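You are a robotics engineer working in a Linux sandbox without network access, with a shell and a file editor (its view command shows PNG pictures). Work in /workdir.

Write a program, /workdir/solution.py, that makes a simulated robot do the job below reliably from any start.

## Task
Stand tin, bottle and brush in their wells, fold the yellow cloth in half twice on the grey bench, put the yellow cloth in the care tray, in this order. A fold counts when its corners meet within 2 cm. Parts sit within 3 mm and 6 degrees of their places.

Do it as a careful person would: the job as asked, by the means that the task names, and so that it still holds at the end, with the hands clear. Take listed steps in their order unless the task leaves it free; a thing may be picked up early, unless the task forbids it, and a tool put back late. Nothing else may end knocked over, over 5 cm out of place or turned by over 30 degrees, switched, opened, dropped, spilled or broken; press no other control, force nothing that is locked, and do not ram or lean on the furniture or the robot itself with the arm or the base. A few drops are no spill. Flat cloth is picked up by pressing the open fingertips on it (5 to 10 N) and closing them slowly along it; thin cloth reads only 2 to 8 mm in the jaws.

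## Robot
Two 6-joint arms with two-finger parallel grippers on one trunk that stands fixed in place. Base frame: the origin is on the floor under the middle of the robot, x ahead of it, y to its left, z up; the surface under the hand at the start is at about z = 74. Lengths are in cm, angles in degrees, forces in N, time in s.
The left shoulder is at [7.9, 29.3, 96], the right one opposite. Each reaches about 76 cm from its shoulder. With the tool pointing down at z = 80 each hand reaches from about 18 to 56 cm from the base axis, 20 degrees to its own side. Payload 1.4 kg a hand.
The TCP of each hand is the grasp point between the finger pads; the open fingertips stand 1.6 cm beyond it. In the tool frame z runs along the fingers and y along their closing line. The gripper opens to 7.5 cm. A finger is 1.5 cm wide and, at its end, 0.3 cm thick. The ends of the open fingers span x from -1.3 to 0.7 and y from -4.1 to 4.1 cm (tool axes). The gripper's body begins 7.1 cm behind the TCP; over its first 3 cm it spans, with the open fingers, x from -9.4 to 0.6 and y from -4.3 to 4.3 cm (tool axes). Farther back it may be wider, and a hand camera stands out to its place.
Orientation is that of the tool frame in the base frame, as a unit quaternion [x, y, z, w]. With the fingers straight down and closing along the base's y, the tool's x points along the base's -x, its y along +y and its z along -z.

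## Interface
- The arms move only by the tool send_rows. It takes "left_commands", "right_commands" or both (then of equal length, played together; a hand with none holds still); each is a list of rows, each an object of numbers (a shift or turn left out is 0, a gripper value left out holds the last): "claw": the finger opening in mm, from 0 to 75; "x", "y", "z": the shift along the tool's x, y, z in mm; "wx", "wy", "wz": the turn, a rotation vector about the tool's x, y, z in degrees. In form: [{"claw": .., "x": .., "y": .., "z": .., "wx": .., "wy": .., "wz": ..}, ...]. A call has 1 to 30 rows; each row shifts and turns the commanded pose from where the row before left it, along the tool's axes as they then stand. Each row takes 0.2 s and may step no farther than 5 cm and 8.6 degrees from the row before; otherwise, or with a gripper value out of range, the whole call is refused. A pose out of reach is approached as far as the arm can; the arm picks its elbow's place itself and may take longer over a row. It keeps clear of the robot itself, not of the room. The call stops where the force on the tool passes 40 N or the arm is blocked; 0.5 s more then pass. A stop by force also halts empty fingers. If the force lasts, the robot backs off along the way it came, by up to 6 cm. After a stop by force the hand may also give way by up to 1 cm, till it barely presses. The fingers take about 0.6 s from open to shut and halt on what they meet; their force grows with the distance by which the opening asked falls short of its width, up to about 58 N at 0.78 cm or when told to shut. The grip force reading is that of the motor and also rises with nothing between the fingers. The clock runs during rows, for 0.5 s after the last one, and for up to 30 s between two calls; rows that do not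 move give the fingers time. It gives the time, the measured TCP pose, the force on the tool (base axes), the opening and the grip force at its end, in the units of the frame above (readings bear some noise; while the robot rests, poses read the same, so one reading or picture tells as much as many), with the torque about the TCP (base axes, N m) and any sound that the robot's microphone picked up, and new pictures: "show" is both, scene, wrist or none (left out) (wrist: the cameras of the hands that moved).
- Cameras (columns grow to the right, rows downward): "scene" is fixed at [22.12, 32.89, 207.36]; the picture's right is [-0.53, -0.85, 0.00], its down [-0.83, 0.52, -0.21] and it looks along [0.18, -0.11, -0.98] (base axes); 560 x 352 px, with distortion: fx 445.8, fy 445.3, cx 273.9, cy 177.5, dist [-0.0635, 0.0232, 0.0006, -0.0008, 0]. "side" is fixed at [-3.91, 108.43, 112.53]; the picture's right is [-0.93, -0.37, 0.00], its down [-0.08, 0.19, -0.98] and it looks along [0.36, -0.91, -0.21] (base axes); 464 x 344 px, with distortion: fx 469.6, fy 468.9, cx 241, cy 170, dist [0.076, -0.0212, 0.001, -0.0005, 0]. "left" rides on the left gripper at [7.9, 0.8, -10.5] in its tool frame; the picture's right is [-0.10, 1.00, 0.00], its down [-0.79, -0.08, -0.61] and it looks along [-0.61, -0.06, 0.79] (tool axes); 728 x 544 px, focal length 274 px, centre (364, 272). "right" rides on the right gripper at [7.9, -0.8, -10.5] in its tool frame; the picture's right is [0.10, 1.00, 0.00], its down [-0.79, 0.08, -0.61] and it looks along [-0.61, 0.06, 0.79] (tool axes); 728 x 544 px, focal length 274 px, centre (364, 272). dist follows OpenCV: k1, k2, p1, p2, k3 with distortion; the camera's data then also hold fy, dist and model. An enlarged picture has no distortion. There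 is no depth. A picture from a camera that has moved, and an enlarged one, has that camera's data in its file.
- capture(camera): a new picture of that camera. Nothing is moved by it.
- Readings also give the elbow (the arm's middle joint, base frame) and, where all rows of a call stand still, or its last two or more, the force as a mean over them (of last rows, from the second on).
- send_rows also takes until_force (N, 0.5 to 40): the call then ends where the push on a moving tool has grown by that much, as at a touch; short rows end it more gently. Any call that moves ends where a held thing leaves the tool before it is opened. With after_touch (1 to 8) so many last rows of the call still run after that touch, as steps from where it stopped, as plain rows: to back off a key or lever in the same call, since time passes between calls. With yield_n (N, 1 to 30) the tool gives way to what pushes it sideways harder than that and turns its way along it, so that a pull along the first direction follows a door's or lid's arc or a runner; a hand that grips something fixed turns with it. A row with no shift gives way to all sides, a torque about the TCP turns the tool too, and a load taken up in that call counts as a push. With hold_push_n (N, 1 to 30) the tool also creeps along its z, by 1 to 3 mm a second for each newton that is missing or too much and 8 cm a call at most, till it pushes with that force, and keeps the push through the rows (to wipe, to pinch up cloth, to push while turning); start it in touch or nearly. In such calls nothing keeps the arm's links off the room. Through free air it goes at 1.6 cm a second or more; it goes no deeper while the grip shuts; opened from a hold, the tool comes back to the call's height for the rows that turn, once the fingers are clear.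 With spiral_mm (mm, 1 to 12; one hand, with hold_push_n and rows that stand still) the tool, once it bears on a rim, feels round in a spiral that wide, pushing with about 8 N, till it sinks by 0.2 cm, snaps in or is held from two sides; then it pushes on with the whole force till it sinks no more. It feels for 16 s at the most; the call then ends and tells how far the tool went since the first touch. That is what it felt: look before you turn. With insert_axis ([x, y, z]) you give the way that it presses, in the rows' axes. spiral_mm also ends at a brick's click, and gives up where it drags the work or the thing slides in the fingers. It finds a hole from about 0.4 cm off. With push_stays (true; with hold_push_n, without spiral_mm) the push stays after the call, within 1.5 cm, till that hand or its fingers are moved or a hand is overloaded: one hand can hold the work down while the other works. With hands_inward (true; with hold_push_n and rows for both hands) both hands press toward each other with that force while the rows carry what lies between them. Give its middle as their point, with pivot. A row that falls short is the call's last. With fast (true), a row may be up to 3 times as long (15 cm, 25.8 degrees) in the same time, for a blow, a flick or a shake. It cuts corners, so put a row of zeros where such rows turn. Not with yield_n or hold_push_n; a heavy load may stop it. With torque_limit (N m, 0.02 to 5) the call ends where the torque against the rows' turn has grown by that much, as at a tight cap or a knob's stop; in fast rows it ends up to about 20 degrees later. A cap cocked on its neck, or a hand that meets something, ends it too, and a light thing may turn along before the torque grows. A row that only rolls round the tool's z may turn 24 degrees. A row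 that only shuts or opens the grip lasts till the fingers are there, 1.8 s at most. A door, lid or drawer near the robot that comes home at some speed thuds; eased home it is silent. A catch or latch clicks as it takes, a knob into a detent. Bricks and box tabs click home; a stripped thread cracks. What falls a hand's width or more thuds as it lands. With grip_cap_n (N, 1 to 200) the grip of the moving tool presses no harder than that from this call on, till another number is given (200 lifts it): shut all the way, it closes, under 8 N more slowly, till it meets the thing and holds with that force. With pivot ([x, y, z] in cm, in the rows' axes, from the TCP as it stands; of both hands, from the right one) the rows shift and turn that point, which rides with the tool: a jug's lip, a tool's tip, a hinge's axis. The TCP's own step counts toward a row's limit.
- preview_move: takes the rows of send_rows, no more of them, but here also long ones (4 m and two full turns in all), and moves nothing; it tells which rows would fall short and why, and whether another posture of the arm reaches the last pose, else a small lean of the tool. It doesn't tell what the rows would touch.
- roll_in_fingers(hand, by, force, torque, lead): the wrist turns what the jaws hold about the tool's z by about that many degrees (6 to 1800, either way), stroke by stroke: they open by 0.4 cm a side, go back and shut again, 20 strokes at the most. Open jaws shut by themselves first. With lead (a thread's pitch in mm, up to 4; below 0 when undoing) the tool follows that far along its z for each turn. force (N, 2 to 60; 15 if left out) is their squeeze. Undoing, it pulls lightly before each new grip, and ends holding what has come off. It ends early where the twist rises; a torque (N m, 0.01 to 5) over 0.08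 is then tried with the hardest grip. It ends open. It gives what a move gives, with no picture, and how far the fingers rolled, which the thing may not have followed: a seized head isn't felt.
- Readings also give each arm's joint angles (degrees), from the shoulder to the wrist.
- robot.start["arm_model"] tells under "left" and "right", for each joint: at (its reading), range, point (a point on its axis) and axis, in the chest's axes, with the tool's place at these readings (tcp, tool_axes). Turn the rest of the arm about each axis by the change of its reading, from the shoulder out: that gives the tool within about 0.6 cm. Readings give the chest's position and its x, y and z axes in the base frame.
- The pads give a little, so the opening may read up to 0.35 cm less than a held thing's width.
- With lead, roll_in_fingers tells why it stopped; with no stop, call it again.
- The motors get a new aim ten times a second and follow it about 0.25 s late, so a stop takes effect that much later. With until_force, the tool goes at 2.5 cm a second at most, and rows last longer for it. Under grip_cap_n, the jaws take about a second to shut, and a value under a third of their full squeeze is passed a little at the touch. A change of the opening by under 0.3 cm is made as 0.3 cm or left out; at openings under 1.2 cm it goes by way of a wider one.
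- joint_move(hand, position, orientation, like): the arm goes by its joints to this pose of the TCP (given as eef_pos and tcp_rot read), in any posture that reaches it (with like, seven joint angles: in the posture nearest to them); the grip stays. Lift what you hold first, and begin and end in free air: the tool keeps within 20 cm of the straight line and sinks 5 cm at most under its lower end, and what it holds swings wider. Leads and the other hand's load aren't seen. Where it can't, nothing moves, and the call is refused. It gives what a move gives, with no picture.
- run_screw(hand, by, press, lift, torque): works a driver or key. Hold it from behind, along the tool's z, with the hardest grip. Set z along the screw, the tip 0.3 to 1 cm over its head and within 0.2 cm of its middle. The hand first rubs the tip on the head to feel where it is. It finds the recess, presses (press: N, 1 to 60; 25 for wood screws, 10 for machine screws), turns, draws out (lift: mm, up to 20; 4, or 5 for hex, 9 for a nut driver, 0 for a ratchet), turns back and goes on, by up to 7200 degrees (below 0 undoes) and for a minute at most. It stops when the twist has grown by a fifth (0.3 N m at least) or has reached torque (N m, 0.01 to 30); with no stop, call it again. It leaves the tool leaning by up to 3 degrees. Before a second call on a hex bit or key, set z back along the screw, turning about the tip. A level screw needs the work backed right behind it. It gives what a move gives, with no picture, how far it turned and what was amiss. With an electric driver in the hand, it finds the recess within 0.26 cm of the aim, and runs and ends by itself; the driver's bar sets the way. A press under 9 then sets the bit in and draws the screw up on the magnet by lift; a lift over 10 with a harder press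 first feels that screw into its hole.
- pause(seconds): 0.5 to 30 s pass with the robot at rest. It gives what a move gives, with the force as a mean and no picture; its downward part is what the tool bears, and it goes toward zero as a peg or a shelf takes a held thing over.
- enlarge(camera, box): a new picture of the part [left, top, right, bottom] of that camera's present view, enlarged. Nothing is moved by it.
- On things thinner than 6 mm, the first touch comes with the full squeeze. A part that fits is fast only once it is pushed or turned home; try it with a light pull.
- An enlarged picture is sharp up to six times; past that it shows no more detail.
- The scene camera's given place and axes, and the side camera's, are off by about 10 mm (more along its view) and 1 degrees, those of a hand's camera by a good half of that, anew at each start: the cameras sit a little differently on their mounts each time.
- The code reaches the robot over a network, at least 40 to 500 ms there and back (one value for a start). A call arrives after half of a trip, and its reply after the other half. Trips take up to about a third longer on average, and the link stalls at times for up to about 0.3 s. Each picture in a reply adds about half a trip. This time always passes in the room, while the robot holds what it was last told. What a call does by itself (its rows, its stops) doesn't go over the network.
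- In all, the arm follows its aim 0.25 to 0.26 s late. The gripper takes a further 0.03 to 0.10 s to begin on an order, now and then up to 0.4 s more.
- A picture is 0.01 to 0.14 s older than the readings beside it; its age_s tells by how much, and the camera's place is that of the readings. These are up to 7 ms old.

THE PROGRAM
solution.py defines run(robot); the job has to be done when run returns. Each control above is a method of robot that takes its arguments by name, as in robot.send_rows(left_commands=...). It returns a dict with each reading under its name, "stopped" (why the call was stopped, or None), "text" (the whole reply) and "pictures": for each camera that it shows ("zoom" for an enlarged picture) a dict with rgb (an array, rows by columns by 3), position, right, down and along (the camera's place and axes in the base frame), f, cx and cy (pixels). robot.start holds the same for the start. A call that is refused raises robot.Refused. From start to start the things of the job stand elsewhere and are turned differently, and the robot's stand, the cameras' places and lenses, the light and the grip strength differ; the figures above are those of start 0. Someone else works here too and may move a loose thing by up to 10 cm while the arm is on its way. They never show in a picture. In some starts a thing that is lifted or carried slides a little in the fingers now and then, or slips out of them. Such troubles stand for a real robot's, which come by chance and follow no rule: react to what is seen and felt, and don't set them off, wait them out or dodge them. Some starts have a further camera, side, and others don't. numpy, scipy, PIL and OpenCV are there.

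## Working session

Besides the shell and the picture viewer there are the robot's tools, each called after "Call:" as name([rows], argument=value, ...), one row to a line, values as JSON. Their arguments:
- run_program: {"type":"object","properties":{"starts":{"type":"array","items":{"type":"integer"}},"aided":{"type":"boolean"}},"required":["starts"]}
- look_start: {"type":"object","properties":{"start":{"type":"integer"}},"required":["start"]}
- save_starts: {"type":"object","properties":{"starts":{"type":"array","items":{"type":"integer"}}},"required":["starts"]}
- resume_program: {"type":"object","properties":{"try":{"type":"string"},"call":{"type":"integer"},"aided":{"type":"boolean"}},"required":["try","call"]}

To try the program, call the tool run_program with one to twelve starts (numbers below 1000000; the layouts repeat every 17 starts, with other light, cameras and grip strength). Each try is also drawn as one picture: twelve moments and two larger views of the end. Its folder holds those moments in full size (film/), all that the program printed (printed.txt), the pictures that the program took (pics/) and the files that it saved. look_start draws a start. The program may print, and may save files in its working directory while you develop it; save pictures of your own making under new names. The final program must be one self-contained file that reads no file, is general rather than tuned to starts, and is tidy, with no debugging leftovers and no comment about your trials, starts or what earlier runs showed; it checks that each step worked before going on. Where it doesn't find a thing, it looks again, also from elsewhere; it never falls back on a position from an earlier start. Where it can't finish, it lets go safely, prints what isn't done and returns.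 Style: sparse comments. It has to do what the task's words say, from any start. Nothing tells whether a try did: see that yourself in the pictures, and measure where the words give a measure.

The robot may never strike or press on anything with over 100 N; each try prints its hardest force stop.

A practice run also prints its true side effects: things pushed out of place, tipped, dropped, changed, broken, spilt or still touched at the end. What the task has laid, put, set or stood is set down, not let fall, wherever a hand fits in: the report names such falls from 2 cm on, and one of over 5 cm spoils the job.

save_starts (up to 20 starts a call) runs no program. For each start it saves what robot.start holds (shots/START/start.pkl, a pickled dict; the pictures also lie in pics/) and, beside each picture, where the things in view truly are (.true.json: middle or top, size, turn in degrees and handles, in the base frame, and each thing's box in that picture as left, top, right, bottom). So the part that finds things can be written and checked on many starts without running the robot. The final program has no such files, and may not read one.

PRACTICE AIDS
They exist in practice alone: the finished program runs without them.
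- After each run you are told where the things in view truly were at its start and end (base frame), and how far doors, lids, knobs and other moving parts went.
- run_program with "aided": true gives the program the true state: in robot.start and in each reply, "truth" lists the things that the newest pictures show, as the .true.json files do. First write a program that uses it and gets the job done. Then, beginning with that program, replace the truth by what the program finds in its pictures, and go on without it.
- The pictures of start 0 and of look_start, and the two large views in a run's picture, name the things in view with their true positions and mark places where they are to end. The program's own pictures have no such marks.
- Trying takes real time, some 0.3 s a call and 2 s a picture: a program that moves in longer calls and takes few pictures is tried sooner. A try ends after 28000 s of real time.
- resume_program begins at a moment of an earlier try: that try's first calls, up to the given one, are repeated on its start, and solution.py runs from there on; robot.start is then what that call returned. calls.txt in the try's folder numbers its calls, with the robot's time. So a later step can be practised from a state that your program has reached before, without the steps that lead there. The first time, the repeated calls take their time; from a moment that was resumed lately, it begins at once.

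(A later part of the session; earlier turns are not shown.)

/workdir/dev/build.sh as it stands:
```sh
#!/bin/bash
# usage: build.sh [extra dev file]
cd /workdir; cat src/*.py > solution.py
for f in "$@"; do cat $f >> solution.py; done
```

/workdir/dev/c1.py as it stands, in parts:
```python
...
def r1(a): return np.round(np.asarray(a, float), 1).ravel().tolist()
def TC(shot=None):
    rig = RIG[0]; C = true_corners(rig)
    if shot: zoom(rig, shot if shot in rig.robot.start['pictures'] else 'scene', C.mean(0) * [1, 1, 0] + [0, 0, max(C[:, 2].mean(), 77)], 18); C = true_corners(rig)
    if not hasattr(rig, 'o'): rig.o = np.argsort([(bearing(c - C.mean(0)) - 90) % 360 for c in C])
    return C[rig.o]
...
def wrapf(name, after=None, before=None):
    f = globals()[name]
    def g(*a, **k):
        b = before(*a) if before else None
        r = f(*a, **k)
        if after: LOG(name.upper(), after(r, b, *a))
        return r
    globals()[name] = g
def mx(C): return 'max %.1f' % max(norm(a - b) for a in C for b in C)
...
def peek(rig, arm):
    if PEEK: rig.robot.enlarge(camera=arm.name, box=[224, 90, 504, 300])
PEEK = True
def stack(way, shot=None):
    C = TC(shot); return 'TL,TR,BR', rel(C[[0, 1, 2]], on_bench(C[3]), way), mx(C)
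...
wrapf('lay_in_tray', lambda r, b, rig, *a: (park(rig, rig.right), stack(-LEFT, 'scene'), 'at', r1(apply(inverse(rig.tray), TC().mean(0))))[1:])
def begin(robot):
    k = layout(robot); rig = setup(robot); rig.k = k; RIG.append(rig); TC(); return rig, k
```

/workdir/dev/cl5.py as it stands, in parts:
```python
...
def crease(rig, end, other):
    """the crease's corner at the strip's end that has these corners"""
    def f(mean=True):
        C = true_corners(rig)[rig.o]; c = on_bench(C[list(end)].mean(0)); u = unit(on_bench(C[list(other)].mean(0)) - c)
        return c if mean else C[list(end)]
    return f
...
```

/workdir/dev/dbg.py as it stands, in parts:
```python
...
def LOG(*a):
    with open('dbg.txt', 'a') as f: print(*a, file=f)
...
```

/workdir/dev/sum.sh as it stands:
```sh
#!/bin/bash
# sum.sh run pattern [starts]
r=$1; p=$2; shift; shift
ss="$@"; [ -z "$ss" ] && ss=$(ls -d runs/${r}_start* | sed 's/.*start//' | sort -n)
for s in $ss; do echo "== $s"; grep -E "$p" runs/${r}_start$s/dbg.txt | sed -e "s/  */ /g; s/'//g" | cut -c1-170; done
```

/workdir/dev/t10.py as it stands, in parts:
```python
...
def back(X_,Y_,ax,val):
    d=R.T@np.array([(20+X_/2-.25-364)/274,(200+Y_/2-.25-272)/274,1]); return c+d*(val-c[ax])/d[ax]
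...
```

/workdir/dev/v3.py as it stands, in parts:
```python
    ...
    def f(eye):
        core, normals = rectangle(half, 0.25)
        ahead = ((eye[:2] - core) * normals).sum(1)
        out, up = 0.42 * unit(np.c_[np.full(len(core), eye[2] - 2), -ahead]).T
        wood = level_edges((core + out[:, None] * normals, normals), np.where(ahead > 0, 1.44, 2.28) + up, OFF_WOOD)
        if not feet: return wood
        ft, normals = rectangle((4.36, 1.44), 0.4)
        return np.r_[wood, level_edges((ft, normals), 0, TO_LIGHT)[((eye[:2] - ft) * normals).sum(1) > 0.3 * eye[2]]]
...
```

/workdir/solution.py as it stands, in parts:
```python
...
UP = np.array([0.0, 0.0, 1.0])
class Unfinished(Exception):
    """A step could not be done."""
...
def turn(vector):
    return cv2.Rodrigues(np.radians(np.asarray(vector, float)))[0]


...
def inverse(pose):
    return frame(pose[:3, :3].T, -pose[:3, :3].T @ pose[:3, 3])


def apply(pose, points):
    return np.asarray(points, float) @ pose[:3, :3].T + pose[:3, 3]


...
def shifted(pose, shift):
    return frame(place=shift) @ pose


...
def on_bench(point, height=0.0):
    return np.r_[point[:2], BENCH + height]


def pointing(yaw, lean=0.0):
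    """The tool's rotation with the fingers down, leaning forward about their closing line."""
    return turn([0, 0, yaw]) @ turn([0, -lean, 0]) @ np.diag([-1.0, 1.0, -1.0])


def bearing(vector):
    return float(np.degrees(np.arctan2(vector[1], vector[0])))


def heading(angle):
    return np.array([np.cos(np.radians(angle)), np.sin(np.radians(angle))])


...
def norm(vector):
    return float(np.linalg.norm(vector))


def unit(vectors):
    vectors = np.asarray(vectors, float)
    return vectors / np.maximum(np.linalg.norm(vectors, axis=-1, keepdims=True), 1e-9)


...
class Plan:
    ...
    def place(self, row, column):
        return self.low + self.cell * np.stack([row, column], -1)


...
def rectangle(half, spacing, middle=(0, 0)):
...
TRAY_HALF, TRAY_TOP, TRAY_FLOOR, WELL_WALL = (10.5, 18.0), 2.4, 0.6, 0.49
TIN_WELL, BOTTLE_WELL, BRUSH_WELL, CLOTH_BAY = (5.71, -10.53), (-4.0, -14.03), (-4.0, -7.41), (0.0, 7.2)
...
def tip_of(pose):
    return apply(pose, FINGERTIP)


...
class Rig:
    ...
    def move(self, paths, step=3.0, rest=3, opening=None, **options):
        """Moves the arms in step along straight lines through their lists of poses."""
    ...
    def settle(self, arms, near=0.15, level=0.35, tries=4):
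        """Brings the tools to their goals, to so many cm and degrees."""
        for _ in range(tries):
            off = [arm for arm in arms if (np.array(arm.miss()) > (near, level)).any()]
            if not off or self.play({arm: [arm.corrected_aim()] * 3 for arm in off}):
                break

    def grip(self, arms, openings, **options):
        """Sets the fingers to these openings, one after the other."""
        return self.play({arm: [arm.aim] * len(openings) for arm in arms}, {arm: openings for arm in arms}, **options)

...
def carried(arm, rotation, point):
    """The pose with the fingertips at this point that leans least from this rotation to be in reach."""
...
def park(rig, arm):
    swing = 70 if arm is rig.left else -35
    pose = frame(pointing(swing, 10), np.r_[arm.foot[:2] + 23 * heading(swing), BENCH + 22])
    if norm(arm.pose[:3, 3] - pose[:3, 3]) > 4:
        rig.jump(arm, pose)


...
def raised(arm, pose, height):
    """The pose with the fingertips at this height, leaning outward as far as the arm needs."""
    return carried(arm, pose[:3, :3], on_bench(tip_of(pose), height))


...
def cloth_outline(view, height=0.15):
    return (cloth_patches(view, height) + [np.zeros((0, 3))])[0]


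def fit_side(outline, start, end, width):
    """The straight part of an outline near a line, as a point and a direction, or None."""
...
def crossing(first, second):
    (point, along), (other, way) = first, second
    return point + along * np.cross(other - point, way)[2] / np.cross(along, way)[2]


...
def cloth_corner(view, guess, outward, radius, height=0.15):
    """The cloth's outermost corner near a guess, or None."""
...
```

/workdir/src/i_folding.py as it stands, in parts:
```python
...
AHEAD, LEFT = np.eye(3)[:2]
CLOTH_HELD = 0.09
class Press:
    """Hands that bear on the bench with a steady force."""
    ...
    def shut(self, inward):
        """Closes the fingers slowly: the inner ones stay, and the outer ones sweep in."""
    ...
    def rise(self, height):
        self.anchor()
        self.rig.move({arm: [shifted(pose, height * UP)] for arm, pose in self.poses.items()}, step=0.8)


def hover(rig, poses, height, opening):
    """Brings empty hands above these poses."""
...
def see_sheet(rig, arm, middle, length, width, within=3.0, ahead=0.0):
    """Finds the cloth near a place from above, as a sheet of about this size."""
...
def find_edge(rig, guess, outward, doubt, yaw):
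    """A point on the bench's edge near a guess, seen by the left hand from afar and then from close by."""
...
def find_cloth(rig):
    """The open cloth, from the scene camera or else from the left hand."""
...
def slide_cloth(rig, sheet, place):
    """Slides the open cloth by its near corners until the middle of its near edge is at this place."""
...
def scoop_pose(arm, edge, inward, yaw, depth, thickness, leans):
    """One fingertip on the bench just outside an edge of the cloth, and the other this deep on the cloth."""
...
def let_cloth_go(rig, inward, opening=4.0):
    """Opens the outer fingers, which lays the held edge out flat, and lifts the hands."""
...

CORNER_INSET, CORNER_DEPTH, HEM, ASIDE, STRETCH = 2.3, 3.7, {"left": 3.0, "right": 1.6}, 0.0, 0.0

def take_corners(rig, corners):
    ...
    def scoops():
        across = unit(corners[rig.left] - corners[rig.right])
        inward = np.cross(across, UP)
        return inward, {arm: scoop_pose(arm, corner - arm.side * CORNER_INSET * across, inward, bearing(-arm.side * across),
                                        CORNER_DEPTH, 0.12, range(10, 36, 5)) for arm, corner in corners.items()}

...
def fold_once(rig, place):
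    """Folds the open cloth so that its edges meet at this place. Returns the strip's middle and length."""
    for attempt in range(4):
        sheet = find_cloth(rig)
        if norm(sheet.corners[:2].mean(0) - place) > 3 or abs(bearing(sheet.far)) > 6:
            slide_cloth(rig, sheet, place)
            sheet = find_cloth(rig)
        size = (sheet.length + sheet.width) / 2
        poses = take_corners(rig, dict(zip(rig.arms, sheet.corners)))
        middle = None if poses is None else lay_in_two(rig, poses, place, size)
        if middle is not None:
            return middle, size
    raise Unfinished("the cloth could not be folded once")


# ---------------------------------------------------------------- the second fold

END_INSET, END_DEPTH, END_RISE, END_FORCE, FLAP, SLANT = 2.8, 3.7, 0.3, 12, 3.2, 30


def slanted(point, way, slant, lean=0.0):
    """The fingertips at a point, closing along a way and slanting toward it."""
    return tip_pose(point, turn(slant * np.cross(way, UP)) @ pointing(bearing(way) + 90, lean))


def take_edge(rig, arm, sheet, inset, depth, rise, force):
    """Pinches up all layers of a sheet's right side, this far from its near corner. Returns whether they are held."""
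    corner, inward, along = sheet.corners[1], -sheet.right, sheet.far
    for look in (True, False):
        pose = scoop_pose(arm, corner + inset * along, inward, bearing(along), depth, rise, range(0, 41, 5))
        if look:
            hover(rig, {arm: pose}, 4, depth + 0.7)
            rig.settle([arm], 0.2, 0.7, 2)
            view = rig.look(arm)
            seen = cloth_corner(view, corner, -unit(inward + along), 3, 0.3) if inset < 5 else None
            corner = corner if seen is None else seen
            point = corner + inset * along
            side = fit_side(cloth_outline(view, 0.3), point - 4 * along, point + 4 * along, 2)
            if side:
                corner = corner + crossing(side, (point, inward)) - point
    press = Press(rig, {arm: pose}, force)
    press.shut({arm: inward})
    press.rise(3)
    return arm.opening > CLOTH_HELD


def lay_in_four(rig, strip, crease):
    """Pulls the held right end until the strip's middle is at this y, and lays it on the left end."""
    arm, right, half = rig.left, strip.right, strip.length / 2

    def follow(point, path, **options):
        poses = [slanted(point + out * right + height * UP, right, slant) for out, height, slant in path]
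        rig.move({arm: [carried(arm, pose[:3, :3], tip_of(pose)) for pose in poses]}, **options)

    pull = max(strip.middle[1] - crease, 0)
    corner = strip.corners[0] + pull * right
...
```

Call:
run_program(starts=[0,1,2,3,4,5,6,7,8,9,10,11], aided=true)

```text
start 0: the program ran to its end; ended at 71 s after 64 calls; force stops 0; side effects: none; picture: runs/039_start0/film.png
truly, at the start (base frame, cm): green wax tin middle [28.4, 0.7, 75.2], turned -108.0 degrees; wooden polishing brush middle [29.3, -17.4, 75.4], turned 47.0 degrees; leather cream bottle middle [30.2, -25.4, 77.4], turned -87.0 degrees; yellow cloth middle [41.6, 27.6, 74.1], its own corners [[28.5, 45.5, 74.1], [23.9, 15.6, 74.1], [53.9, 10.4, 74.1], [58.4, 40.3, 74.1]], 100% lying open; grey bench top [63.8, 0.3, 74.0], turned -90.0 degrees; care tray top [47.5, -7.0, 74.6], turned -90.0 degrees; wooden care tray middle [47.5, -14.2, 75.2], turned -90.0 degrees
truly, at the end (base frame, cm): green wax tin middle [28.4, 0.7, 75.2], turned -108.0 degrees; wooden polishing brush middle [29.3, -17.4, 75.4], turned 47.0 degrees; leather cream bottle middle [30.2, -25.4, 77.4], turned -87.0 degrees; yellow cloth middle [43.6, 26.0, 74.1], its own corners [[29.3, 42.8, 74.1], [27.2, 13.0, 74.1], [57.4, 10.0, 74.1], [59.1, 40.3, 74.1]], 100% lying open; grey bench top [63.8, 0.3, 74.0], turned -90.0 degrees; care tray top [47.5, -7.0, 74.6], turned -90.0 degrees; wooden care tray middle [47.5, -14.2, 75.2], turned -90.0 degrees

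start 1: the program ran to its end; ended at 224 s after 160 calls; force stops 3, the hardest at 40 N; side effects: none; picture: runs/039_start1/film.png
truly, at the start (base frame, cm): green wax tin middle [38.7, -9.0, 75.2], turned -86.0 degrees; wooden polishing brush middle [40.3, -30.0, 75.4], turned 2.0 degrees; leather cream bottle middle [38.3, -39.3, 77.4], turned -66.0 degrees; yellow cloth middle [53.2, 15.3, 74.1], its own corners [[37.3, 30.7, 74.1], [37.8, 0.5, 74.1], [68.2, 0.4, 74.1], [67.6, 30.7, 74.1]], 100% lying open; grey bench top [73.7, -9.7, 74.0], turned -90.0 degrees; care tray top [57.5, -17.0, 74.6], turned -90.0 degrees; wooden care tray middle [57.5, -24.2, 75.2], turned -90.0 degrees
truly, at the end (base frame, cm): green wax tin middle [38.7, -9.0, 75.2], turned -86.0 degrees; wooden polishing brush middle [40.3, -30.0, 75.4], turned 2.0 degrees; leather cream bottle middle [38.3, -39.3, 77.4], turned -66.0 degrees; yellow cloth middle [43.5, 12.0, 74.6], its own corners [[35.5, 22.1, 74.7], [35.2, -0.1, 74.1], [36.0, 2.8, 74.1], [36.5, 19.9, 74.1]], 45% lying open; grey bench top [73.7, -9.7, 74.0], turned -90.0 degrees; care tray top [57.5, -17.0, 74.6], turned -90.0 degrees; wooden care tray middle [57.5, -24.2, 75.2], turned -90.0 degrees; rolled leather strap middle [55.0, 20.3, 48.1], turned -90.0 degrees

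start 2: the program ran to its end; ended at 270 s after 177 calls; force stops 0; side effects: none; picture: runs/039_start2/film.png
truly, at the start (base frame, cm): green wax tin middle [35.9, -5.9, 75.2], turned -87.0 degrees; wooden polishing brush middle [34.9, -18.1, 75.4], turned 150.0 degrees; leather cream bottle middle [33.8, -34.1, 77.4], turned -108.0 degrees; yellow cloth middle [53.1, 21.5, 74.1], its own corners [[38.0, 37.8, 74.1], [36.9, 7.5, 74.1], [67.3, 5.8, 74.1], [68.4, 36.1, 74.1]], 100% lying open; grey bench top [68.7, -4.7, 74.0], turned -90.0 degrees; care tray top [52.5, -12.0, 74.6], turned -90.0 degrees; wooden care tray middle [52.5, -19.2, 75.2], turned -90.0 degrees
truly, at the end (base frame, cm): green wax tin middle [35.9, -6.3, 75.2], turned -87.0 degrees; wooden polishing brush middle [34.9, -18.1, 75.4], turned 150.0 degrees; leather cream bottle middle [33.8, -34.1, 77.4], turned -108.0 degrees; yellow cloth middle [36.6, 14.5, 74.3], its own corners [[28.1, 28.4, 74.1], [31.5, 0.0, 74.1], [27.1, 2.6, 74.1], [34.7, 31.0, 75.3]], 52% lying open; grey bench top [68.7, -4.7, 74.0], turned -90.0 degrees; care tray top [52.5, -12.0, 74.6], turned -90.0 degrees; wooden care tray middle [52.5, -19.2, 75.2], turned -90.0 degrees; brown mailer front wall middle [48.5, -4.7, 47.1], turned to 0.0 degrees (shut 90.0, open 0.0); brown mailer right front ear middle [48.6, -15.6, 47.1], turned to -0.0 degrees (shut 90.0, open 0.0)
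truly, parts that move: brown mailer right front ear turns from 90 (shut) to 0 (open) degrees: -0 at the start, -0 to -0 on the way, -0 at the end; brown mailer front wall turns from 90 (shut) to 0 (open) degrees: 0 at the start, 0 to 0 on the way, 0 at the end

start 3: the program ran to its end; ended at 244 s after 164 calls; force stops 3, the hardest at 40 N; side effects: none; picture: runs/039_start3/film.png
truly, at the start (base frame, cm): green wax tin middle [37.1, -15.5, 75.2], turned -101.0 degrees; wooden polishing brush middle [39.1, -28.6, 75.4], turned -126.0 degrees; leather cream bottle middle [42.6, -36.1, 77.4], turned -73.0 degrees; yellow cloth middle [54.0, 18.8, 74.1], its own corners [[37.0, 33.1, 74.1], [39.7, 2.9, 74.1], [70.0, 5.0, 74.1], [67.3, 35.2, 74.1]], 100% lying open; grey bench top [73.7, -9.7, 74.0], turned -90.0 degrees; care tray top [57.5, -17.0, 74.6], turned -90.0 degrees; wooden care tray middle [57.5, -24.2, 75.2], turned -90.0 degrees
truly, at the end (base frame, cm): green wax tin middle [37.1, -15.5, 75.2], turned -101.0 degrees; wooden polishing brush middle [39.1, -28.6, 75.4], turned -126.0 degrees; leather cream bottle middle [42.6, -36.1, 77.4], turned -73.0 degrees; yellow cloth middle [42.0, 18.4, 74.3], its own corners [[35.5, 33.8, 75.0], [33.8, 4.5, 74.6], [34.1, 4.8, 74.1], [37.1, 32.3, 74.1]], 50% lying open; grey bench top [73.7, -9.7, 74.0], turned -90.0 degrees; care tray top [57.5, -17.0, 74.6], turned -90.0 degrees; wooden care tray middle [57.5, -24.2, 75.2], turned -90.0 degrees

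start 4: the program ran to its end; ended at 262 s after 175 calls; force stops 0; side effects: none; picture: runs/039_start4/film.png
truly, at the start (base frame, cm): green wax tin middle [39.8, -11.7, 75.2], turned -80.0 degrees; wooden polishing brush middle [40.3, -25.4, 75.4], turned -136.0 degrees; leather cream bottle middle [42.4, -36.7, 77.4], turned -73.0 degrees; yellow cloth middle [53.2, 19.4, 74.1], its own corners [[37.5, 35.1, 74.1], [37.6, 4.8, 74.1], [67.9, 4.3, 74.1], [67.9, 34.5, 74.1]], 100% lying open; grey bench top [73.7, -9.7, 74.0], turned -90.0 degrees; care tray top [57.5, -17.0, 74.6], turned -90.0 degrees; wooden care tray middle [57.5, -24.2, 75.2], turned -90.0 degrees
truly, at the end (base frame, cm): green wax tin middle [39.8, -11.7, 75.2], turned -80.0 degrees; wooden polishing brush middle [40.3, -25.4, 75.4], turned -136.0 degrees; leather cream bottle middle [42.4, -36.7, 77.4], turned -73.0 degrees; yellow cloth middle [43.2, 14.4, 74.3], its own corners [[39.3, 29.8, 76.5], [32.9, 2.6, 74.1], [35.8, -1.2, 74.1], [36.9, 28.9, 74.2]], 53% lying open; grey bench top [73.7, -9.7, 74.0], turned -90.0 degrees; care tray top [57.5, -17.0, 74.6], turned -90.0 degrees; wooden care tray middle [57.5, -24.2, 75.2], turned -90.0 degrees; rolled leather strap middle [55.0, 20.3, 48.1], turned -90.0 degrees

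start 5: the program ran to its end; ended at 201 s after 159 calls; force stops 4, the hardest at 40 N; side effects: none; picture: runs/039_start5/film.png
truly, at the start (base frame, cm): green wax tin middle [39.3, -16.3, 75.2], turned -105.0 degrees; wooden polishing brush middle [40.0, -29.9, 75.4], turned 47.0 degrees; leather cream bottle middle [40.9, -39.4, 77.4], turned -84.0 degrees; yellow cloth middle [54.2, 11.4, 74.1], its own corners [[38.5, 27.0, 74.1], [38.6, -3.2, 74.1], [69.0, -3.7, 74.1], [68.9, 26.6, 74.1]], 100% lying open; grey bench top [73.7, -9.7, 74.0], turned -90.0 degrees; care tray top [57.5, -17.0, 74.6], turned -90.0 degrees
truly, at the end (base frame, cm): green wax tin middle [39.3, -16.3, 75.2], turned -105.0 degrees; wooden polishing brush middle [40.0, -29.9, 75.4], turned 47.0 degrees; leather cream bottle middle [40.9, -39.4, 77.4], turned -84.0 degrees; yellow cloth middle [41.5, 13.4, 74.4], its own corners [[32.7, 27.5, 74.3], [35.3, -2.1, 74.1], [35.2, 1.6, 74.1], [35.3, 28.1, 74.7]], 50% lying open; grey bench top [73.7, -9.7, 74.0], turned -90.0 degrees; care tray top [57.5, -17.0, 74.6], turned -90.0 degrees; wooden care tray middle [57.5, -24.2, 75.2], turned -90.0 degrees; rolled leather strap middle [55.0, 20.3, 48.1], turned -90.0 degrees

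start 6: the program ran to its end; ended at 259 s after 176 calls; force stops 5, the hardest at 40 N; side effects: none; picture: runs/039_start6/film.png
truly, at the start (base frame, cm): green wax tin middle [35.3, -5.2, 75.2], turned -113.0 degrees; wooden polishing brush middle [34.1, -18.5, 75.4], turned -114.0 degrees; leather cream bottle middle [36.0, -28.0, 77.4], turned -86.0 degrees; yellow cloth middle [53.0, 25.0, 74.1], its own corners [[33.6, 35.8, 74.1], [42.0, 6.7, 74.1], [71.3, 14.5, 74.1], [63.0, 43.6, 74.1]], 100% lying open; grey bench top [68.8, 0.3, 74.0], turned -90.0 degrees; care tray top [52.5, -7.0, 74.6], turned -90.0 degrees; wooden care tray middle [52.5, -14.2, 75.2], turned -90.0 degrees
truly, at the end (base frame, cm): green wax tin middle [36.0, -3.5, 75.2], turned -117.0 degrees; wooden polishing brush middle [34.1, -18.5, 75.4], turned -114.0 degrees; leather cream bottle middle [36.0, -28.0, 77.4], turned -86.0 degrees; yellow cloth middle [38.7, 24.8, 74.4], its own corners [[32.0, 39.2, 75.8], [30.6, 11.6, 74.1], [31.9, 10.5, 74.6], [30.9, 37.9, 74.1]], 51% lying open; grey bench top [68.8, 0.3, 74.0], turned -90.0 degrees; care tray top [55.5, -3.0, 74.6], turned -97.0 degrees; wooden care tray middle [54.6, -10.2, 75.2], turned -97.0 degrees; rolled leather strap middle [50.0, 30.3, 48.1], turned -90.0 degrees

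start 7: the program ran to its end; ended at 236 s after 174 calls; force stops 0; side effects: none; picture: runs/039_start7/film.png
truly, at the start (base frame, cm): green wax tin middle [39.6, -16.5, 75.2], turned -90.0 degrees; wooden polishing brush middle [39.1, -28.1, 75.4], turned 129.0 degrees; leather cream bottle middle [39.2, -36.9, 77.4], turned -101.0 degrees; yellow cloth middle [55.9, 14.1, 74.1], its own corners [[36.8, 25.4, 74.1], [44.4, -3.9, 74.1], [74.0, 3.2, 74.1], [66.4, 32.5, 74.1]], 100% lying open; grey bench top [73.7, -9.7, 74.0], turned -90.0 degrees; care tray top [57.5, -17.0, 74.6], turned -90.0 degrees
truly, at the end (base frame, cm): green wax tin middle [39.6, -16.5, 75.2], turned -90.0 degrees; wooden polishing brush middle [39.1, -28.1, 75.4], turned 129.0 degrees; leather cream bottle middle [39.2, -36.9, 77.4], turned -101.0 degrees; yellow cloth middle [41.1, 14.0, 74.4], its own corners [[33.2, 28.6, 74.8], [35.2, -0.2, 74.1], [34.5, 2.8, 74.1], [34.0, 28.3, 74.1]], 49% lying open; grey bench top [73.7, -9.7, 74.0], turned -90.0 degrees; care tray top [57.5, -17.0, 74.6], turned -90.0 degrees; wooden care tray middle [57.5, -24.2, 75.2], turned -90.0 degrees

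start 8: the program ran to its end; ended at 252 s after 166 calls; force stops 0; side effects: none; picture: runs/039_start8/film.png
truly, at the start (base frame, cm): green wax tin middle [38.9, -13.2, 75.2], turned -73.0 degrees; wooden polishing brush middle [37.7, -28.7, 75.4], turned -7.0 degrees; leather cream bottle middle [41.9, -38.1, 77.4], turned -104.0 degrees; yellow cloth middle [50.4, 15.3, 74.1], its own corners [[33.3, 29.5, 74.1], [36.2, -0.6, 74.1], [66.5, 1.6, 74.1], [63.7, 31.7, 74.1]], 100% lying open; grey bench top [73.7, -9.7, 74.0], turned -90.0 degrees; care tray top [57.5, -17.0, 74.6], turned -90.0 degrees; wooden care tray middle [57.5, -24.2, 75.2], turned -90.0 degrees
truly, at the end (base frame, cm): green wax tin middle [38.7, -16.4, 75.2], turned -72.0 degrees; wooden polishing brush middle [37.7, -28.7, 75.4], turned -7.0 degrees; leather cream bottle middle [41.9, -38.1, 77.4], turned -104.0 degrees; yellow cloth middle [40.4, 3.4, 74.5], its own corners [[30.8, 16.3, 73.4], [38.5, -11.2, 75.6], [35.4, -12.0, 74.1], [33.6, 17.8, 74.3]], 47% lying open; grey bench top [73.7, -9.7, 74.0], turned -90.0 degrees; care tray top [57.5, -17.0, 74.6], turned -90.0 degrees; wooden care tray middle [57.5, -24.2, 75.2], turned -90.0 degrees

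start 9: the program ran to its end; ended at 282 s after 180 calls; force stops 9, the hardest at 40 N; side effects: none; picture: runs/039_start9/film.png
truly, at the start (base frame, cm): green wax tin middle [27.8, -16.7, 75.2], turned -108.0 degrees; wooden polishing brush middle [30.3, -30.4, 75.4], turned 147.0 degrees; leather cream bottle middle [28.3, -40.7, 77.4], turned -88.0 degrees; yellow cloth middle [46.8, 11.5, 74.1], its own corners [[34.3, 29.8, 74.1], [28.7, 0.1, 74.1], [58.5, -6.1, 74.1], [64.0, 23.6, 74.1]], 100% lying open; grey bench top [63.7, -14.7, 74.0], turned -90.0 degrees; care tray top [47.5, -22.0, 74.6], turned -90.0 degrees; wooden care tray middle [47.5, -29.2, 75.2], turned -90.0 degrees
truly, at the end (base frame, cm): green wax tin middle [27.8, -16.7, 75.2], turned -108.0 degrees; wooden polishing brush middle [30.3, -30.4, 75.4], turned 147.0 degrees; leather cream bottle middle [28.3, -40.7, 77.4], turned -88.0 degrees; yellow cloth middle [32.6, 17.5, 74.4], its own corners [[24.1, 31.4, 74.1], [27.7, 2.4, 75.3], [27.0, 3.4, 74.1], [25.8, 31.3, 74.1]], 49% lying open; grey bench top [63.7, -14.7, 74.0], turned -90.0 degrees; care tray top [47.5, -22.0, 74.6], turned -90.0 degrees; wooden care tray middle [47.5, -29.2, 75.2], turned -90.0 degrees; rolled leather strap middle [45.0, 15.3, 48.1], turned -90.0 degrees; glue brush middle [4.2, 65.6, 76.3], turned -170.0 degrees

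start 10: the program ran to its end; ended at 273 s after 180 calls; force stops 0; side effects: none; picture: runs/039_start10/film.png
truly, at the start (base frame, cm): green wax tin middle [32.2, -11.1, 75.2], turned -94.0 degrees; wooden polishing brush middle [33.9, -24.1, 75.4], turned 65.0 degrees; leather cream bottle middle [33.9, -32.2, 77.4], turned -118.0 degrees; yellow cloth middle [47.7, 21.5, 74.1], its own corners [[38.1, 41.4, 74.1], [28.2, 12.8, 74.1], [56.7, 2.4, 74.1], [66.6, 31.0, 74.1]], 100% lying open; grey bench top [68.7, -4.7, 74.0], turned -90.0 degrees; care tray top [52.5, -12.0, 74.6], turned -90.0 degrees; wooden care tray middle [52.5, -19.2, 75.2], turned -90.0 degrees
truly, at the end (base frame, cm): green wax tin middle [32.2, -11.1, 75.2], turned -94.0 degrees; wooden polishing brush middle [33.9, -24.1, 75.4], turned 65.0 degrees; leather cream bottle middle [33.9, -32.2, 77.4], turned -118.0 degrees; yellow cloth middle [38.0, 15.7, 74.3], its own corners [[29.4, 29.9, 74.9], [31.3, 1.5, 76.4], [32.9, 2.8, 74.1], [30.6, 29.7, 74.3]], 51% lying open; grey bench top [68.7, -4.7, 74.0], turned -90.0 degrees; care tray top [52.5, -12.0, 74.6], turned -90.0 degrees; wooden care tray middle [52.5, -19.2, 75.2], turned -90.0 degrees; brown mailer front wall middle [48.5, -4.7, 47.1], turned to 0.0 degrees (shut 90.0, open 0.0)
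truly, parts that move: brown mailer front wall turns from 90 (shut) to 0 (open) degrees: 0 at the start, 0 to 0 on the way, 0 at the end

start 11: the program ran to its end; ended at 271 s after 183 calls; force stops 0; side effects: none; picture: runs/039_start11/film.png
truly, at the start (base frame, cm): green wax tin middle [40.8, -14.8, 75.2], turned -110.0 degrees; wooden polishing brush middle [39.9, -28.7, 75.4], turned -38.0 degrees; leather cream bottle middle [39.5, -38.2, 77.4], turned -64.0 degrees; yellow cloth middle [56.2, 13.7, 74.1], its own corners [[39.7, 28.5, 74.1], [41.4, -1.7, 74.1], [71.8, -0.5, 74.1], [70.0, 29.7, 74.1]], 100% lying open; grey bench top [73.7, -9.7, 74.0], turned -90.0 degrees; care tray top [57.5, -17.0, 74.6], turned -90.0 degrees; wooden care tray middle [57.5, -24.2, 75.2], turned -90.0 degrees
truly, at the end (base frame, cm): green wax tin middle [40.8, -14.8, 75.2], turned -110.0 degrees; wooden polishing brush middle [39.9, -28.7, 75.4], turned -38.0 degrees; leather cream bottle middle [39.5, -38.2, 77.4], turned -64.0 degrees; yellow cloth middle [40.6, 13.9, 74.3], its own corners [[32.8, 28.2, 74.3], [34.6, -0.7, 74.2], [33.4, -0.6, 74.1], [35.7, 28.5, 74.7]], 51% lying open; grey bench top [73.7, -9.7, 74.0], turned -90.0 degrees; care tray top [57.5, -17.0, 74.6], turned -90.0 degrees; wooden care tray middle [57.5, -24.2, 75.2], turned -90.0 degrees; rolled leather strap middle [55.0, 20.3, 48.1], turned -90.0 degrees
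```

```bash
cd /workdir; dev/sum.sh 039 '^(V|LAY_IN_TWO|LANDED|UNFIN)' | sed -e 's/[][(),{}:]//g' | paste -sd' ' | sed 's/== /\n/g'; grep -H '^RES' runs/039_start*/dbg.txt | sed -e "s/[][(),{}:']//g; s/runs.039_start//; s/.dbg.txtRES//" | awk '{n[$1]++; print $2, $1"."n[$1], $0}' | sort -k1,1 -s | cut -d' ' -f1,2,5-
```

```text
0 V 0 0 left 3.0 right 1.6 UNFINISHED the cloth is out of the left arms reach 
1 V 0.6 0 left 3.0 right 1.6 LAY_IN_TWO True 0.3 0.3 0.4 0.4 0.9 0.8 LANDED -0.7 -0.6 1.2 -0.4 
2 V -0.6 0 left 3.0 right 1.6 LAY_IN_TWO True -1.6 -1.4 0.0 1.3 -0.8 0.6 LANDED -1.5 0.5 1.9 0.4 
3 V 0 0.8 left 3.0 right 1.6 LAY_IN_TWO True -0.2 -0.4 0.1 -0.6 0.5 0.0 LANDED -1.2 -0.1 1.8 -0.1 
4 V 0.6 0.8 left 3.0 right 1.6 LAY_IN_TWO True 0.4 0.4 0.2 -0.0 1.3 0.7 LANDED -0.5 -0.6 1.1 -0.4 
5 V -0.6 0.8 left 3.0 right 1.6 LAY_IN_TWO True 0.1 -0.7 0.2 0.9 -0.2 0.1 LANDED -0.9 -0.9 0.3 -0.8 
6 V 0 0 left 2.3 right 2.3 LAY_IN_TWO True -0.7 -0.6 0.3 0.9 0.2 0.6 LANDED 0.0 -0.5 1.7 -0.3 
7 V 0.6 0 left 2.3 right 2.3 LAY_IN_TWO True 0.1 0.4 0.3 0.6 0.9 0.6 LANDED -1.1 -0.1 0.8 0.0 
8 V -0.6 0 left 2.3 right 2.3 LAY_IN_TWO True -1.4 -1.0 0.0 0.8 -0.1 0.6 LANDED 0.1 -0.4 1.6 -0.2 
9 V 0 0.8 left 2.3 right 2.3 LAY_IN_TWO True -0.7 -0.5 0.2 0.7 0.2 0.6 LANDED -0.2 -0.4 -0.2 -0.2 
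10 V 0.6 0.8 left 2.3 right 2.3 LAY_IN_TWO True -0.5 0.5 0.3 0.6 1.6 0.2 LANDED 1.7 -1.6 0.5 -1.4 
11 V -0.6 0.8 left 2.3 right 2.3 LAY_IN_TWO True -1.4 -0.9 0.2 1.1 -0.4 0.6 LANDED -0.4 -1.2 -0.3 -1.0
A 2.3 l top+2.5 w 0.14 in -1.4 -0.3 up -2.3 1.6 r top-1.7 w 0.2 in -0.2 -3.4 up -0.3 -4.1
A 4.2 l top-0.4 w 0.18 in -0.0 -2.3 up 1.3 -3.5 r top+0.9 w 0.0 in -0.4 -1.3 up -2.2 -2.2
A 6.1 l top+0.6 w 0.14 in -1.6 -1.2 up -3.0 -3.5 r top+0.2 w 0.24 in -0.5 -0.8 up -1.0 -1.7
A 6.3 l top-2.5 w 0.27 in -0.8 -0.1 up 1.3 -3.1 r top+0.7 w 0.27 in -0.6 -0.4 up 0.4 0.1
A 9.2 l top-0.1 w 0.32 in -1.8 -0.9 up -0.5 -0.4 r top-1.6 w 0.23 in -1.2 0.5 up 1.3 -3.5
B 1.1 l top-0.3 w 0.27 in -1.7 -1.2 up 0.2 -3.7 r top+0.9 w 0.29 in -0.5 -0.9 up 3.4 -0.2
B 10.2 l top+0.2 w 0.19 in 0.1 -4.5 up -1.0 -3.9 r top+1.0 w 0.35 in -0.4 -0.7 up 2.5 -0.0
B 3.3 l top-0.0 w 0.42 in -0.9 -0.6 up 0.8 0.5 r top-0.2 w 0.36 in -1.3 -1.2 up 2.6 -0.6
B 5.2 l top+0.3 w 0.22 in -2.5 -1.0 up -0.1 -0.2 r top-0.4 w 0.18 in -1.8 -4.8 up 0.5 -3.9
B 7.1 l top-0.4 w 0.38 in -2.2 -1.6 up 0.8 -0.3 r top+0.9 w 0.31 in -1.0 -0.9 up 3.0 -0.1
B 7.3 l top-0.7 w 0.49 in -1.5 -1.6 up 1.1 0.0 r top-2.3 w 0.43 in -1.9 -1.3 up 1.9 -1.6
C 11.2 l top+0.6 w 0.29 in -0.6 0.1 up 0.2 0.3 r top-0.5 w 0.15 in -0.5 -0.8 up 2.0 -3.2
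C 2.1 l top+1.5 w 0.0 in 1.0 -0.6 up -3.8 -3.8 r top-0.7 w 0.23 in -1.0 -1.3 up -1.1 -1.9
C 4.3 l top-0.3 w 0.16 in -0.3 -0.5 up -0.5 -3.7 r top+1.0 w 0.0 in 2.5 -0.8 up -1.7 -1.7
C 8.1 l top+1.0 w 0.0 in 1.6 0.3 up -3.8 -3.8 r top-0.1 w 0.15 in -1.7 -2.4 up 1.2 -3.2
C 8.3 l top+1.4 w 0.0 in 1.4 0.3 up -5.2 -5.0 r top+0.1 w 0.26 in -0.4 -1.7 up 1.4 -2.4
D 1.2 l top-0.7 w 0.2 in 0.1 -0.8 up -0.2 -2.5 r top-0.5 w 0.27 in -0.2 -1.0 up 3.3 0.5
D 3.1 l top+0.4 w 0.34 in -1.6 -1.7 up 2.5 0.3 r top+0.4 w 0.39 in -1.3 -0.6 up -0.2 -0.9
D 5.3 l top+0.3 w 0.25 in -2.4 -0.7 up 0.3 1.5 r top-0.3 w 0.18 in -1.5 -1.0 up 0.1 -3.9
D 6.2 l top-0.6 w 0.24 in -1.3 -2.6 up 1.5 -3.6 r top+0.5 w 1.39 in -1.6 -2.4 up -4.0 -4.0
D 9.1 l top+0.5 w 0.3 in -2.7 -2.0 up 1.7 0.3 r top+0.2 w 0.32 in -2.3 -1.3 up 2.1 -0.2
D 9.3 l top-0.2 w 0.4 in -2.0 -0.9 up 0.8 -0.2 r top-0.7 w 0.29 in -1.8 -1.2 up 2.4 -0.3
E 10.1 l top-0.5 w 0.18 in -0.6 -3.3 up -1.6 -3.9 r top+1.6 w 0.14 in -1.4 -2.1 up 0.7 -3.6
E 10.3 l top+0.1 w 0.18 in 0.2 -3.1 up 0.5 -3.7 r top-0.3 w 0.32 in -0.2 -0.6 up 2.3 -0.7
E 2.2 l top+1.5 w 0.11 in -0.9 -0.2 up -0.8 0.9 r top-1.2 w 0.19 in -1.2 -2.1 up -0.9 -3.4
E 4.1 l top-0.4 w 0.18 in 0.5 -3.0 up 0.8 -3.5 r top+1.3 w 0.0 in -4.2 -4.9 up -4.0 -4.1
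E 7.2 l top-0.8 w 0.31 in 0.5 -1.0 up 2.2 0.3 r top-0.6 w 0.2 in -0.8 -1.5 up 1.3 -4.1
F 1.3 l top-2.0 w 0.0 in -0.7 1.5 up -2.9 -3.5 r top-0.4 w 0.0 in -2.8 0.0 up -4.0 -4.0
F 11.1 l top+0.8 w 0.18 in -0.7 -3.8 up 0.1 -3.6 r top-0.5 w 0.18 in -0.7 -2.4 up 0.4 -4.1
F 11.3 l top+0.4 w 0.26 in 0.0 0.0 up 0.5 0.8 r top-0.6 w 0.22 in -1.2 -2.1 up -0.4 -4.0
F 3.2 l top-0.3 w 0.0 in -0.0 0.2 up -2.4 -3.1 r top-0.3 w 0.17 in -1.0 -2.7 up 0.1 -4.3
F 5.1 l top+0.7 w 0.18 in -2.7 -1.5 up -3.4 -0.5 r top-0.2 w 0.14 in -1.9 -3.4 up 0.4 -4.0
F 8.2 l top+1.5 w 0.0 in 1.4 -0.0 up -4.6 -4.6 r top-1.3 w 0.15 in 0.0 -0.3 up -0.1 -0.9
```

```bash
cd /workdir; python - <<'EOF'
s=open('src/i_folding.py').read()
a=s.index("# ---------------------------------------------------------------- the second fold")
s=s[:a]+'''# ---------------------------------------------------------------- the second fold

END_INSET, END_DEPTH, END_RISE, END_FORCE, END_HEM, END_DRAG = 3.0, 4.2, 0.35, 12, 2.8, 6


def take_edge(rig, arm, corner, along, inward, inset, depth, rise, force):
    """Pinches up all layers of an edge, this far along it from a corner. Returns whether they are held."""
    for look in (True, False):
        pose = scoop_pose(arm, corner + inset * along, inward, bearing(along), depth, rise, range(0, 41, 5))
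        if look:
            hover(rig, {arm: pose}, 4, depth + 0.7)
            rig.settle([arm], 0.2, 0.7, 2)
            view = rig.look(arm)
            seen = cloth_corner(view, corner, -unit(inward + along) if inset else -inward, 3, 0.3)
            corner = corner if seen is None else seen
            point = corner + inset * along
            side = inset and fit_side(cloth_outline(view, 0.3), point - 4 * along, point + 4 * along, 2)
            if side:
                corner = corner + crossing(side, (point, inward)) - point
    press = Press(rig, {arm: pose}, force)
    press.shut({arm: inward})
    press.rise(3)
    return arm.opening > CLOTH_HELD


def lay_in_four(rig, strip, hand, corner, way):
    """Lets the strip hang, lays its lower half from this corner along a way, and brings the held half back."""
    arm, drop = rig.left, strip.length - END_DEPTH + 0.5

    def follow(point, way, path, **options):
        rotation = pointing(bearing(way) + 90 * hand)
        rig.move({arm: [carried(arm, rotation, point + out * way + height * UP) for out, height in path]}, **options)

    def held(corner, way):
        return corner + END_INSET * hand * np.cross(UP, way) + END_HEM * way

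    follow(on_bench(tip_of(arm.pose)), hand * strip.right, [(1, 7), (5, 16), (13, 25), (19, drop + 5)], step=1.2, rest=0)
    # The strip trails askew behind a hand that holds it off its middle.
    drag = turn([0, 0, hand * np.degrees((strip.width / 2 - END_INSET) / 18)]) @ way
    start = corner + strip.width / 2 * hand * np.cross(UP, way) - END_DRAG * drag
    follow(start, way, [(0, drop + 4)], step=1.5, rest=8)
    rig.move({arm: [carried(arm, pointing(bearing(way) + 90 * hand), start + out * drag + height * UP)
                    for out, height in ((1.5, drop), (6, drop - 4), (11.5 + END_DRAG, drop - 6))]}, step=1.2, rest=0)
    for stop, radius in (((14, 13), 9), ((8, 9.5), 5), ((4, 6.3), 3)):
        follow(held(corner, way), way, [stop], step=1.0)
        view, along = rig.look(arm), hand * np.cross(UP, way)
        seen = cloth_corner(view, corner, -unit(way + along), radius, 0.3)
        LOOKED(rig, corner, way)
        if seen is not None:
            corner = seen
            side = fit_side(cloth_outline(view, 0.3), corner + 0.5 * along, corner + 14 * along, 2.5)
            way = hand * np.cross(side[1], UP) if side and radius > 3 else way
    if seen is None:
        raise Unfinished("the strip's free end was not seen")
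    follow(held(corner, way), way, [(2.2, 4.5), (0.5, 2.9), (0, 2.1)], step=1.0)
    rig.settle([arm], 0.15, 1.0, 2)
    let_cloth_go(rig, {arm: way}, 4.5)
    return corner + strip.width / 2 * (way + hand * np.cross(UP, way)), way


def LOOKED(rig, corner, way):
    pass


def fold_again(rig, middle, size, hand, place, way):
    """Folds the strip into a stack with its middle at this place. Returns its middle and the way to its crease."""
    park(rig, rig.right)
    for attempt in range(4):
        strip = see_sheet(rig, rig.left, middle, size, size / 2, 4.0)
        if take_edge(rig, rig.left, strip.corners[int(hand < 0)], strip.far, hand * strip.right, END_INSET, END_DEPTH, END_RISE, END_FORCE):
            return lay_in_four(rig, strip, hand, place - size / 4 * (way + hand * np.cross(UP, way)), way)
        middle = strip.middle
    raise Unfinished("the cloth could not be folded a second time")


# ---------------------------------------------------------------- laying the cloth in the tray

LIFT, CREASE_DEPTH, CREASE_RISE, CREASE_FORCE, BY_CORNER = 5.5, 3.4, 1.0, 9, False


def lay_in_tray(rig, middle, right, size):
    arm = rig.right
    park(rig, rig.left)
    for attempt in range(3):
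        stack = see_sheet(rig, arm, middle, size / 2, size / 2, ahead=bearing(right) + 90)
        if BY_CORNER:
            corner = stack.corners[1 if bearing(right) > -45 else 2]
            out = unit(corner - stack.middle)
            way, half = unit(rig.tray[:3, 0] - rig.tray[:3, 1]), stack.length * 0.7
            held = take_edge(rig, arm, corner, np.cross(UP, out), -out, 0, CREASE_DEPTH + 1, CREASE_RISE, CREASE_FORCE)
        else:
            out, way, half = stack.right, -rig.tray[:3, 1], stack.length / 2
            held = take_edge(rig, arm, stack.corners[1], stack.far, -out, stack.width / 2, CREASE_DEPTH, CREASE_RISE, CREASE_FORCE)
        if held:
            break
    else:
        raise Unfinished("the folded cloth could not be picked up")
    rotation = turn([0, 0, bearing(way) - bearing(out)]) @ arm.pose[:3, :3]
    end = apply(rig.tray, np.r_[CLOTH_BAY, TRAY_FLOOR]) + (half - 1.5) * way
    rig.move({arm: [raised(arm, shifted(arm.pose, 1.0 * out), LIFT)]}, step=1.2, rest=0)
    path = [(15, LIFT - 0.6), (4, LIFT - 0.6), (1.5, 3.5), (0, 1.8)]
    rig.move({arm: [carried(arm, rotation, end - back * way + height * UP) for back, height in path]}, step=1.2)
    rig.settle([arm], 0.2, 1.0, 2)
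    rig.grip([arm], [1.5, 3, 4, 4])
    rig.move({arm: [raised(arm, shifted(arm.pose, 0.5 * way), 14)]}, step=1.2)


def left_rim(rig):
    return apply(rig.tray, rectangle(TRAY_HALF, 2)[0] @ np.eye(3)[:2])[:, 1].max()


def do_cloth(rig, hand, turned):
    x = max(find_edge(rig, on_bench([27, 22]), -AHEAD, 12, -70)[0] + 5, 30)
    middle, size = fold_once(rig, on_bench([x, max(left_rim(rig) + 4, -3) + 15]))
    way = np.r_[heading(turned), 0]
    half = 7.5 * np.abs(way).sum()
    middle, way = fold_again(rig, middle, size, hand, on_bench([x + half, max(left_rim(rig) + 4, -4) + half]), way)
    lay_in_tray(rig, middle, way, size)
'''
s=s.replace('''        if norm(sheet.corners[:2].mean(0) - place) > 3 or abs(bearing(sheet.far)) > 6:
            slide_cloth(rig, sheet, place)
            sheet = find_cloth(rig)''','''        for slack in (1, 1.3):
            if norm(sheet.corners[:2].mean(0) - place) > 3 * slack or abs(bearing(sheet.far)) > 5 * slack:
                slide_cloth(rig, sheet, place)
                sheet = find_cloth(rig)''').replace("CORNER_DEPTH, 0.12, range(10, 36, 5))","CORNER_DEPTH, 0.12, (10, 15, 20, 25, 30, 35, 5, 0))")
s=s.replace('{"left": 3.0, "right": 1.6}, 0.0, 0.0','{"left": 2.3, "right": 1.7}, 0.0, 0.3')
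open('src/i_folding.py','w').write(s)
c=open('dev/c1.py').read()
a=c.index("def stack("); b=c.index("def begin(")
c=c[:a]+'''HAND = 1
def order(): return ([0, 3], [1, 2]) if HAND > 0 else ([1, 2], [0, 3])
def stack(way, shot=None):
    C = TC(shot); h, f = order(); M = np.array([way, HAND * np.cross(UP, way), UP])
    return 'hT', r1(M @ (C[h[0]] - C[f[1]])), 'hB', r1(M @ (C[h[1]] - C[f[1]])), 'fT', r1(M @ (C[f[0]] - C[f[1]])), mx(C)
def _take(r, b, rig, arm, corner, along, inward, *a):
    peek(rig, arm); C = TC()
    if arm is rig.right: return r, arm.opening, stack(rig.way)
    return r, arm.opening, 'from tip', r1((C[order()[0]] - tip_of(arm.pose)) @ np.array([inward, along, UP]).T)
wrapf('take_edge', _take)
def LOOKED(rig, corner, way):
    C = TC(); rig.looked = 'free', r1(np.array([way, HAND * np.cross(UP, way), UP]) @ np.subtract(*C[order()[1]])), 'dir %.0f' % bearing(way)
    if not hasattr(rig, 'first'): rig.first = 1; LOG('LANDED', r1((C[order()[1][1]] - corner)[:2]), rig.looked)
def _four(r, b, rig, *a):
    rig.way = r[1]; peek(rig, rig.left); return stack(r[1], 'side'), 'dir %.0f' % bearing(r[1])
wrapf('lay_in_four', _four)
wrapf('lay_in_tray', lambda r, b, rig, *a: (park(rig, rig.right), stack(AHEAD if BY_CORNER and HAND < 0 else -LEFT, 'scene'), 'at', r1(apply(inverse(rig.tray), TC().mean(0))))[1:])
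'''+c[b:]
open('dev/c1.py','w').write(c)
EOF
cat > dev/y2.py <<'EOF'
@guarded
def run(robot):
    global ASIDE, HAND, END_INSET, BY_CORNER
    rig, k = begin(robot)
    HAND, turned, BY_CORNER = [(1, -90, False), (-1, 0, True), (-1, -45, False), (1, -90, True)][k % 4 if k != 11 else 1]
    ASIDE = 0.45 if HAND < 0 else 0; END_INSET = (3, 6, 4.5)[k // 4]; LOG('V', HAND, turned, BY_CORNER, END_INSET)
    do_cloth(rig, HAND, turned)
EOF
dev/build.sh dev/dbg.py dev/c1.py dev/y2.py; python -c "import ast;ast.parse(open('solution.py').read())"
```

```text
(no output)
```

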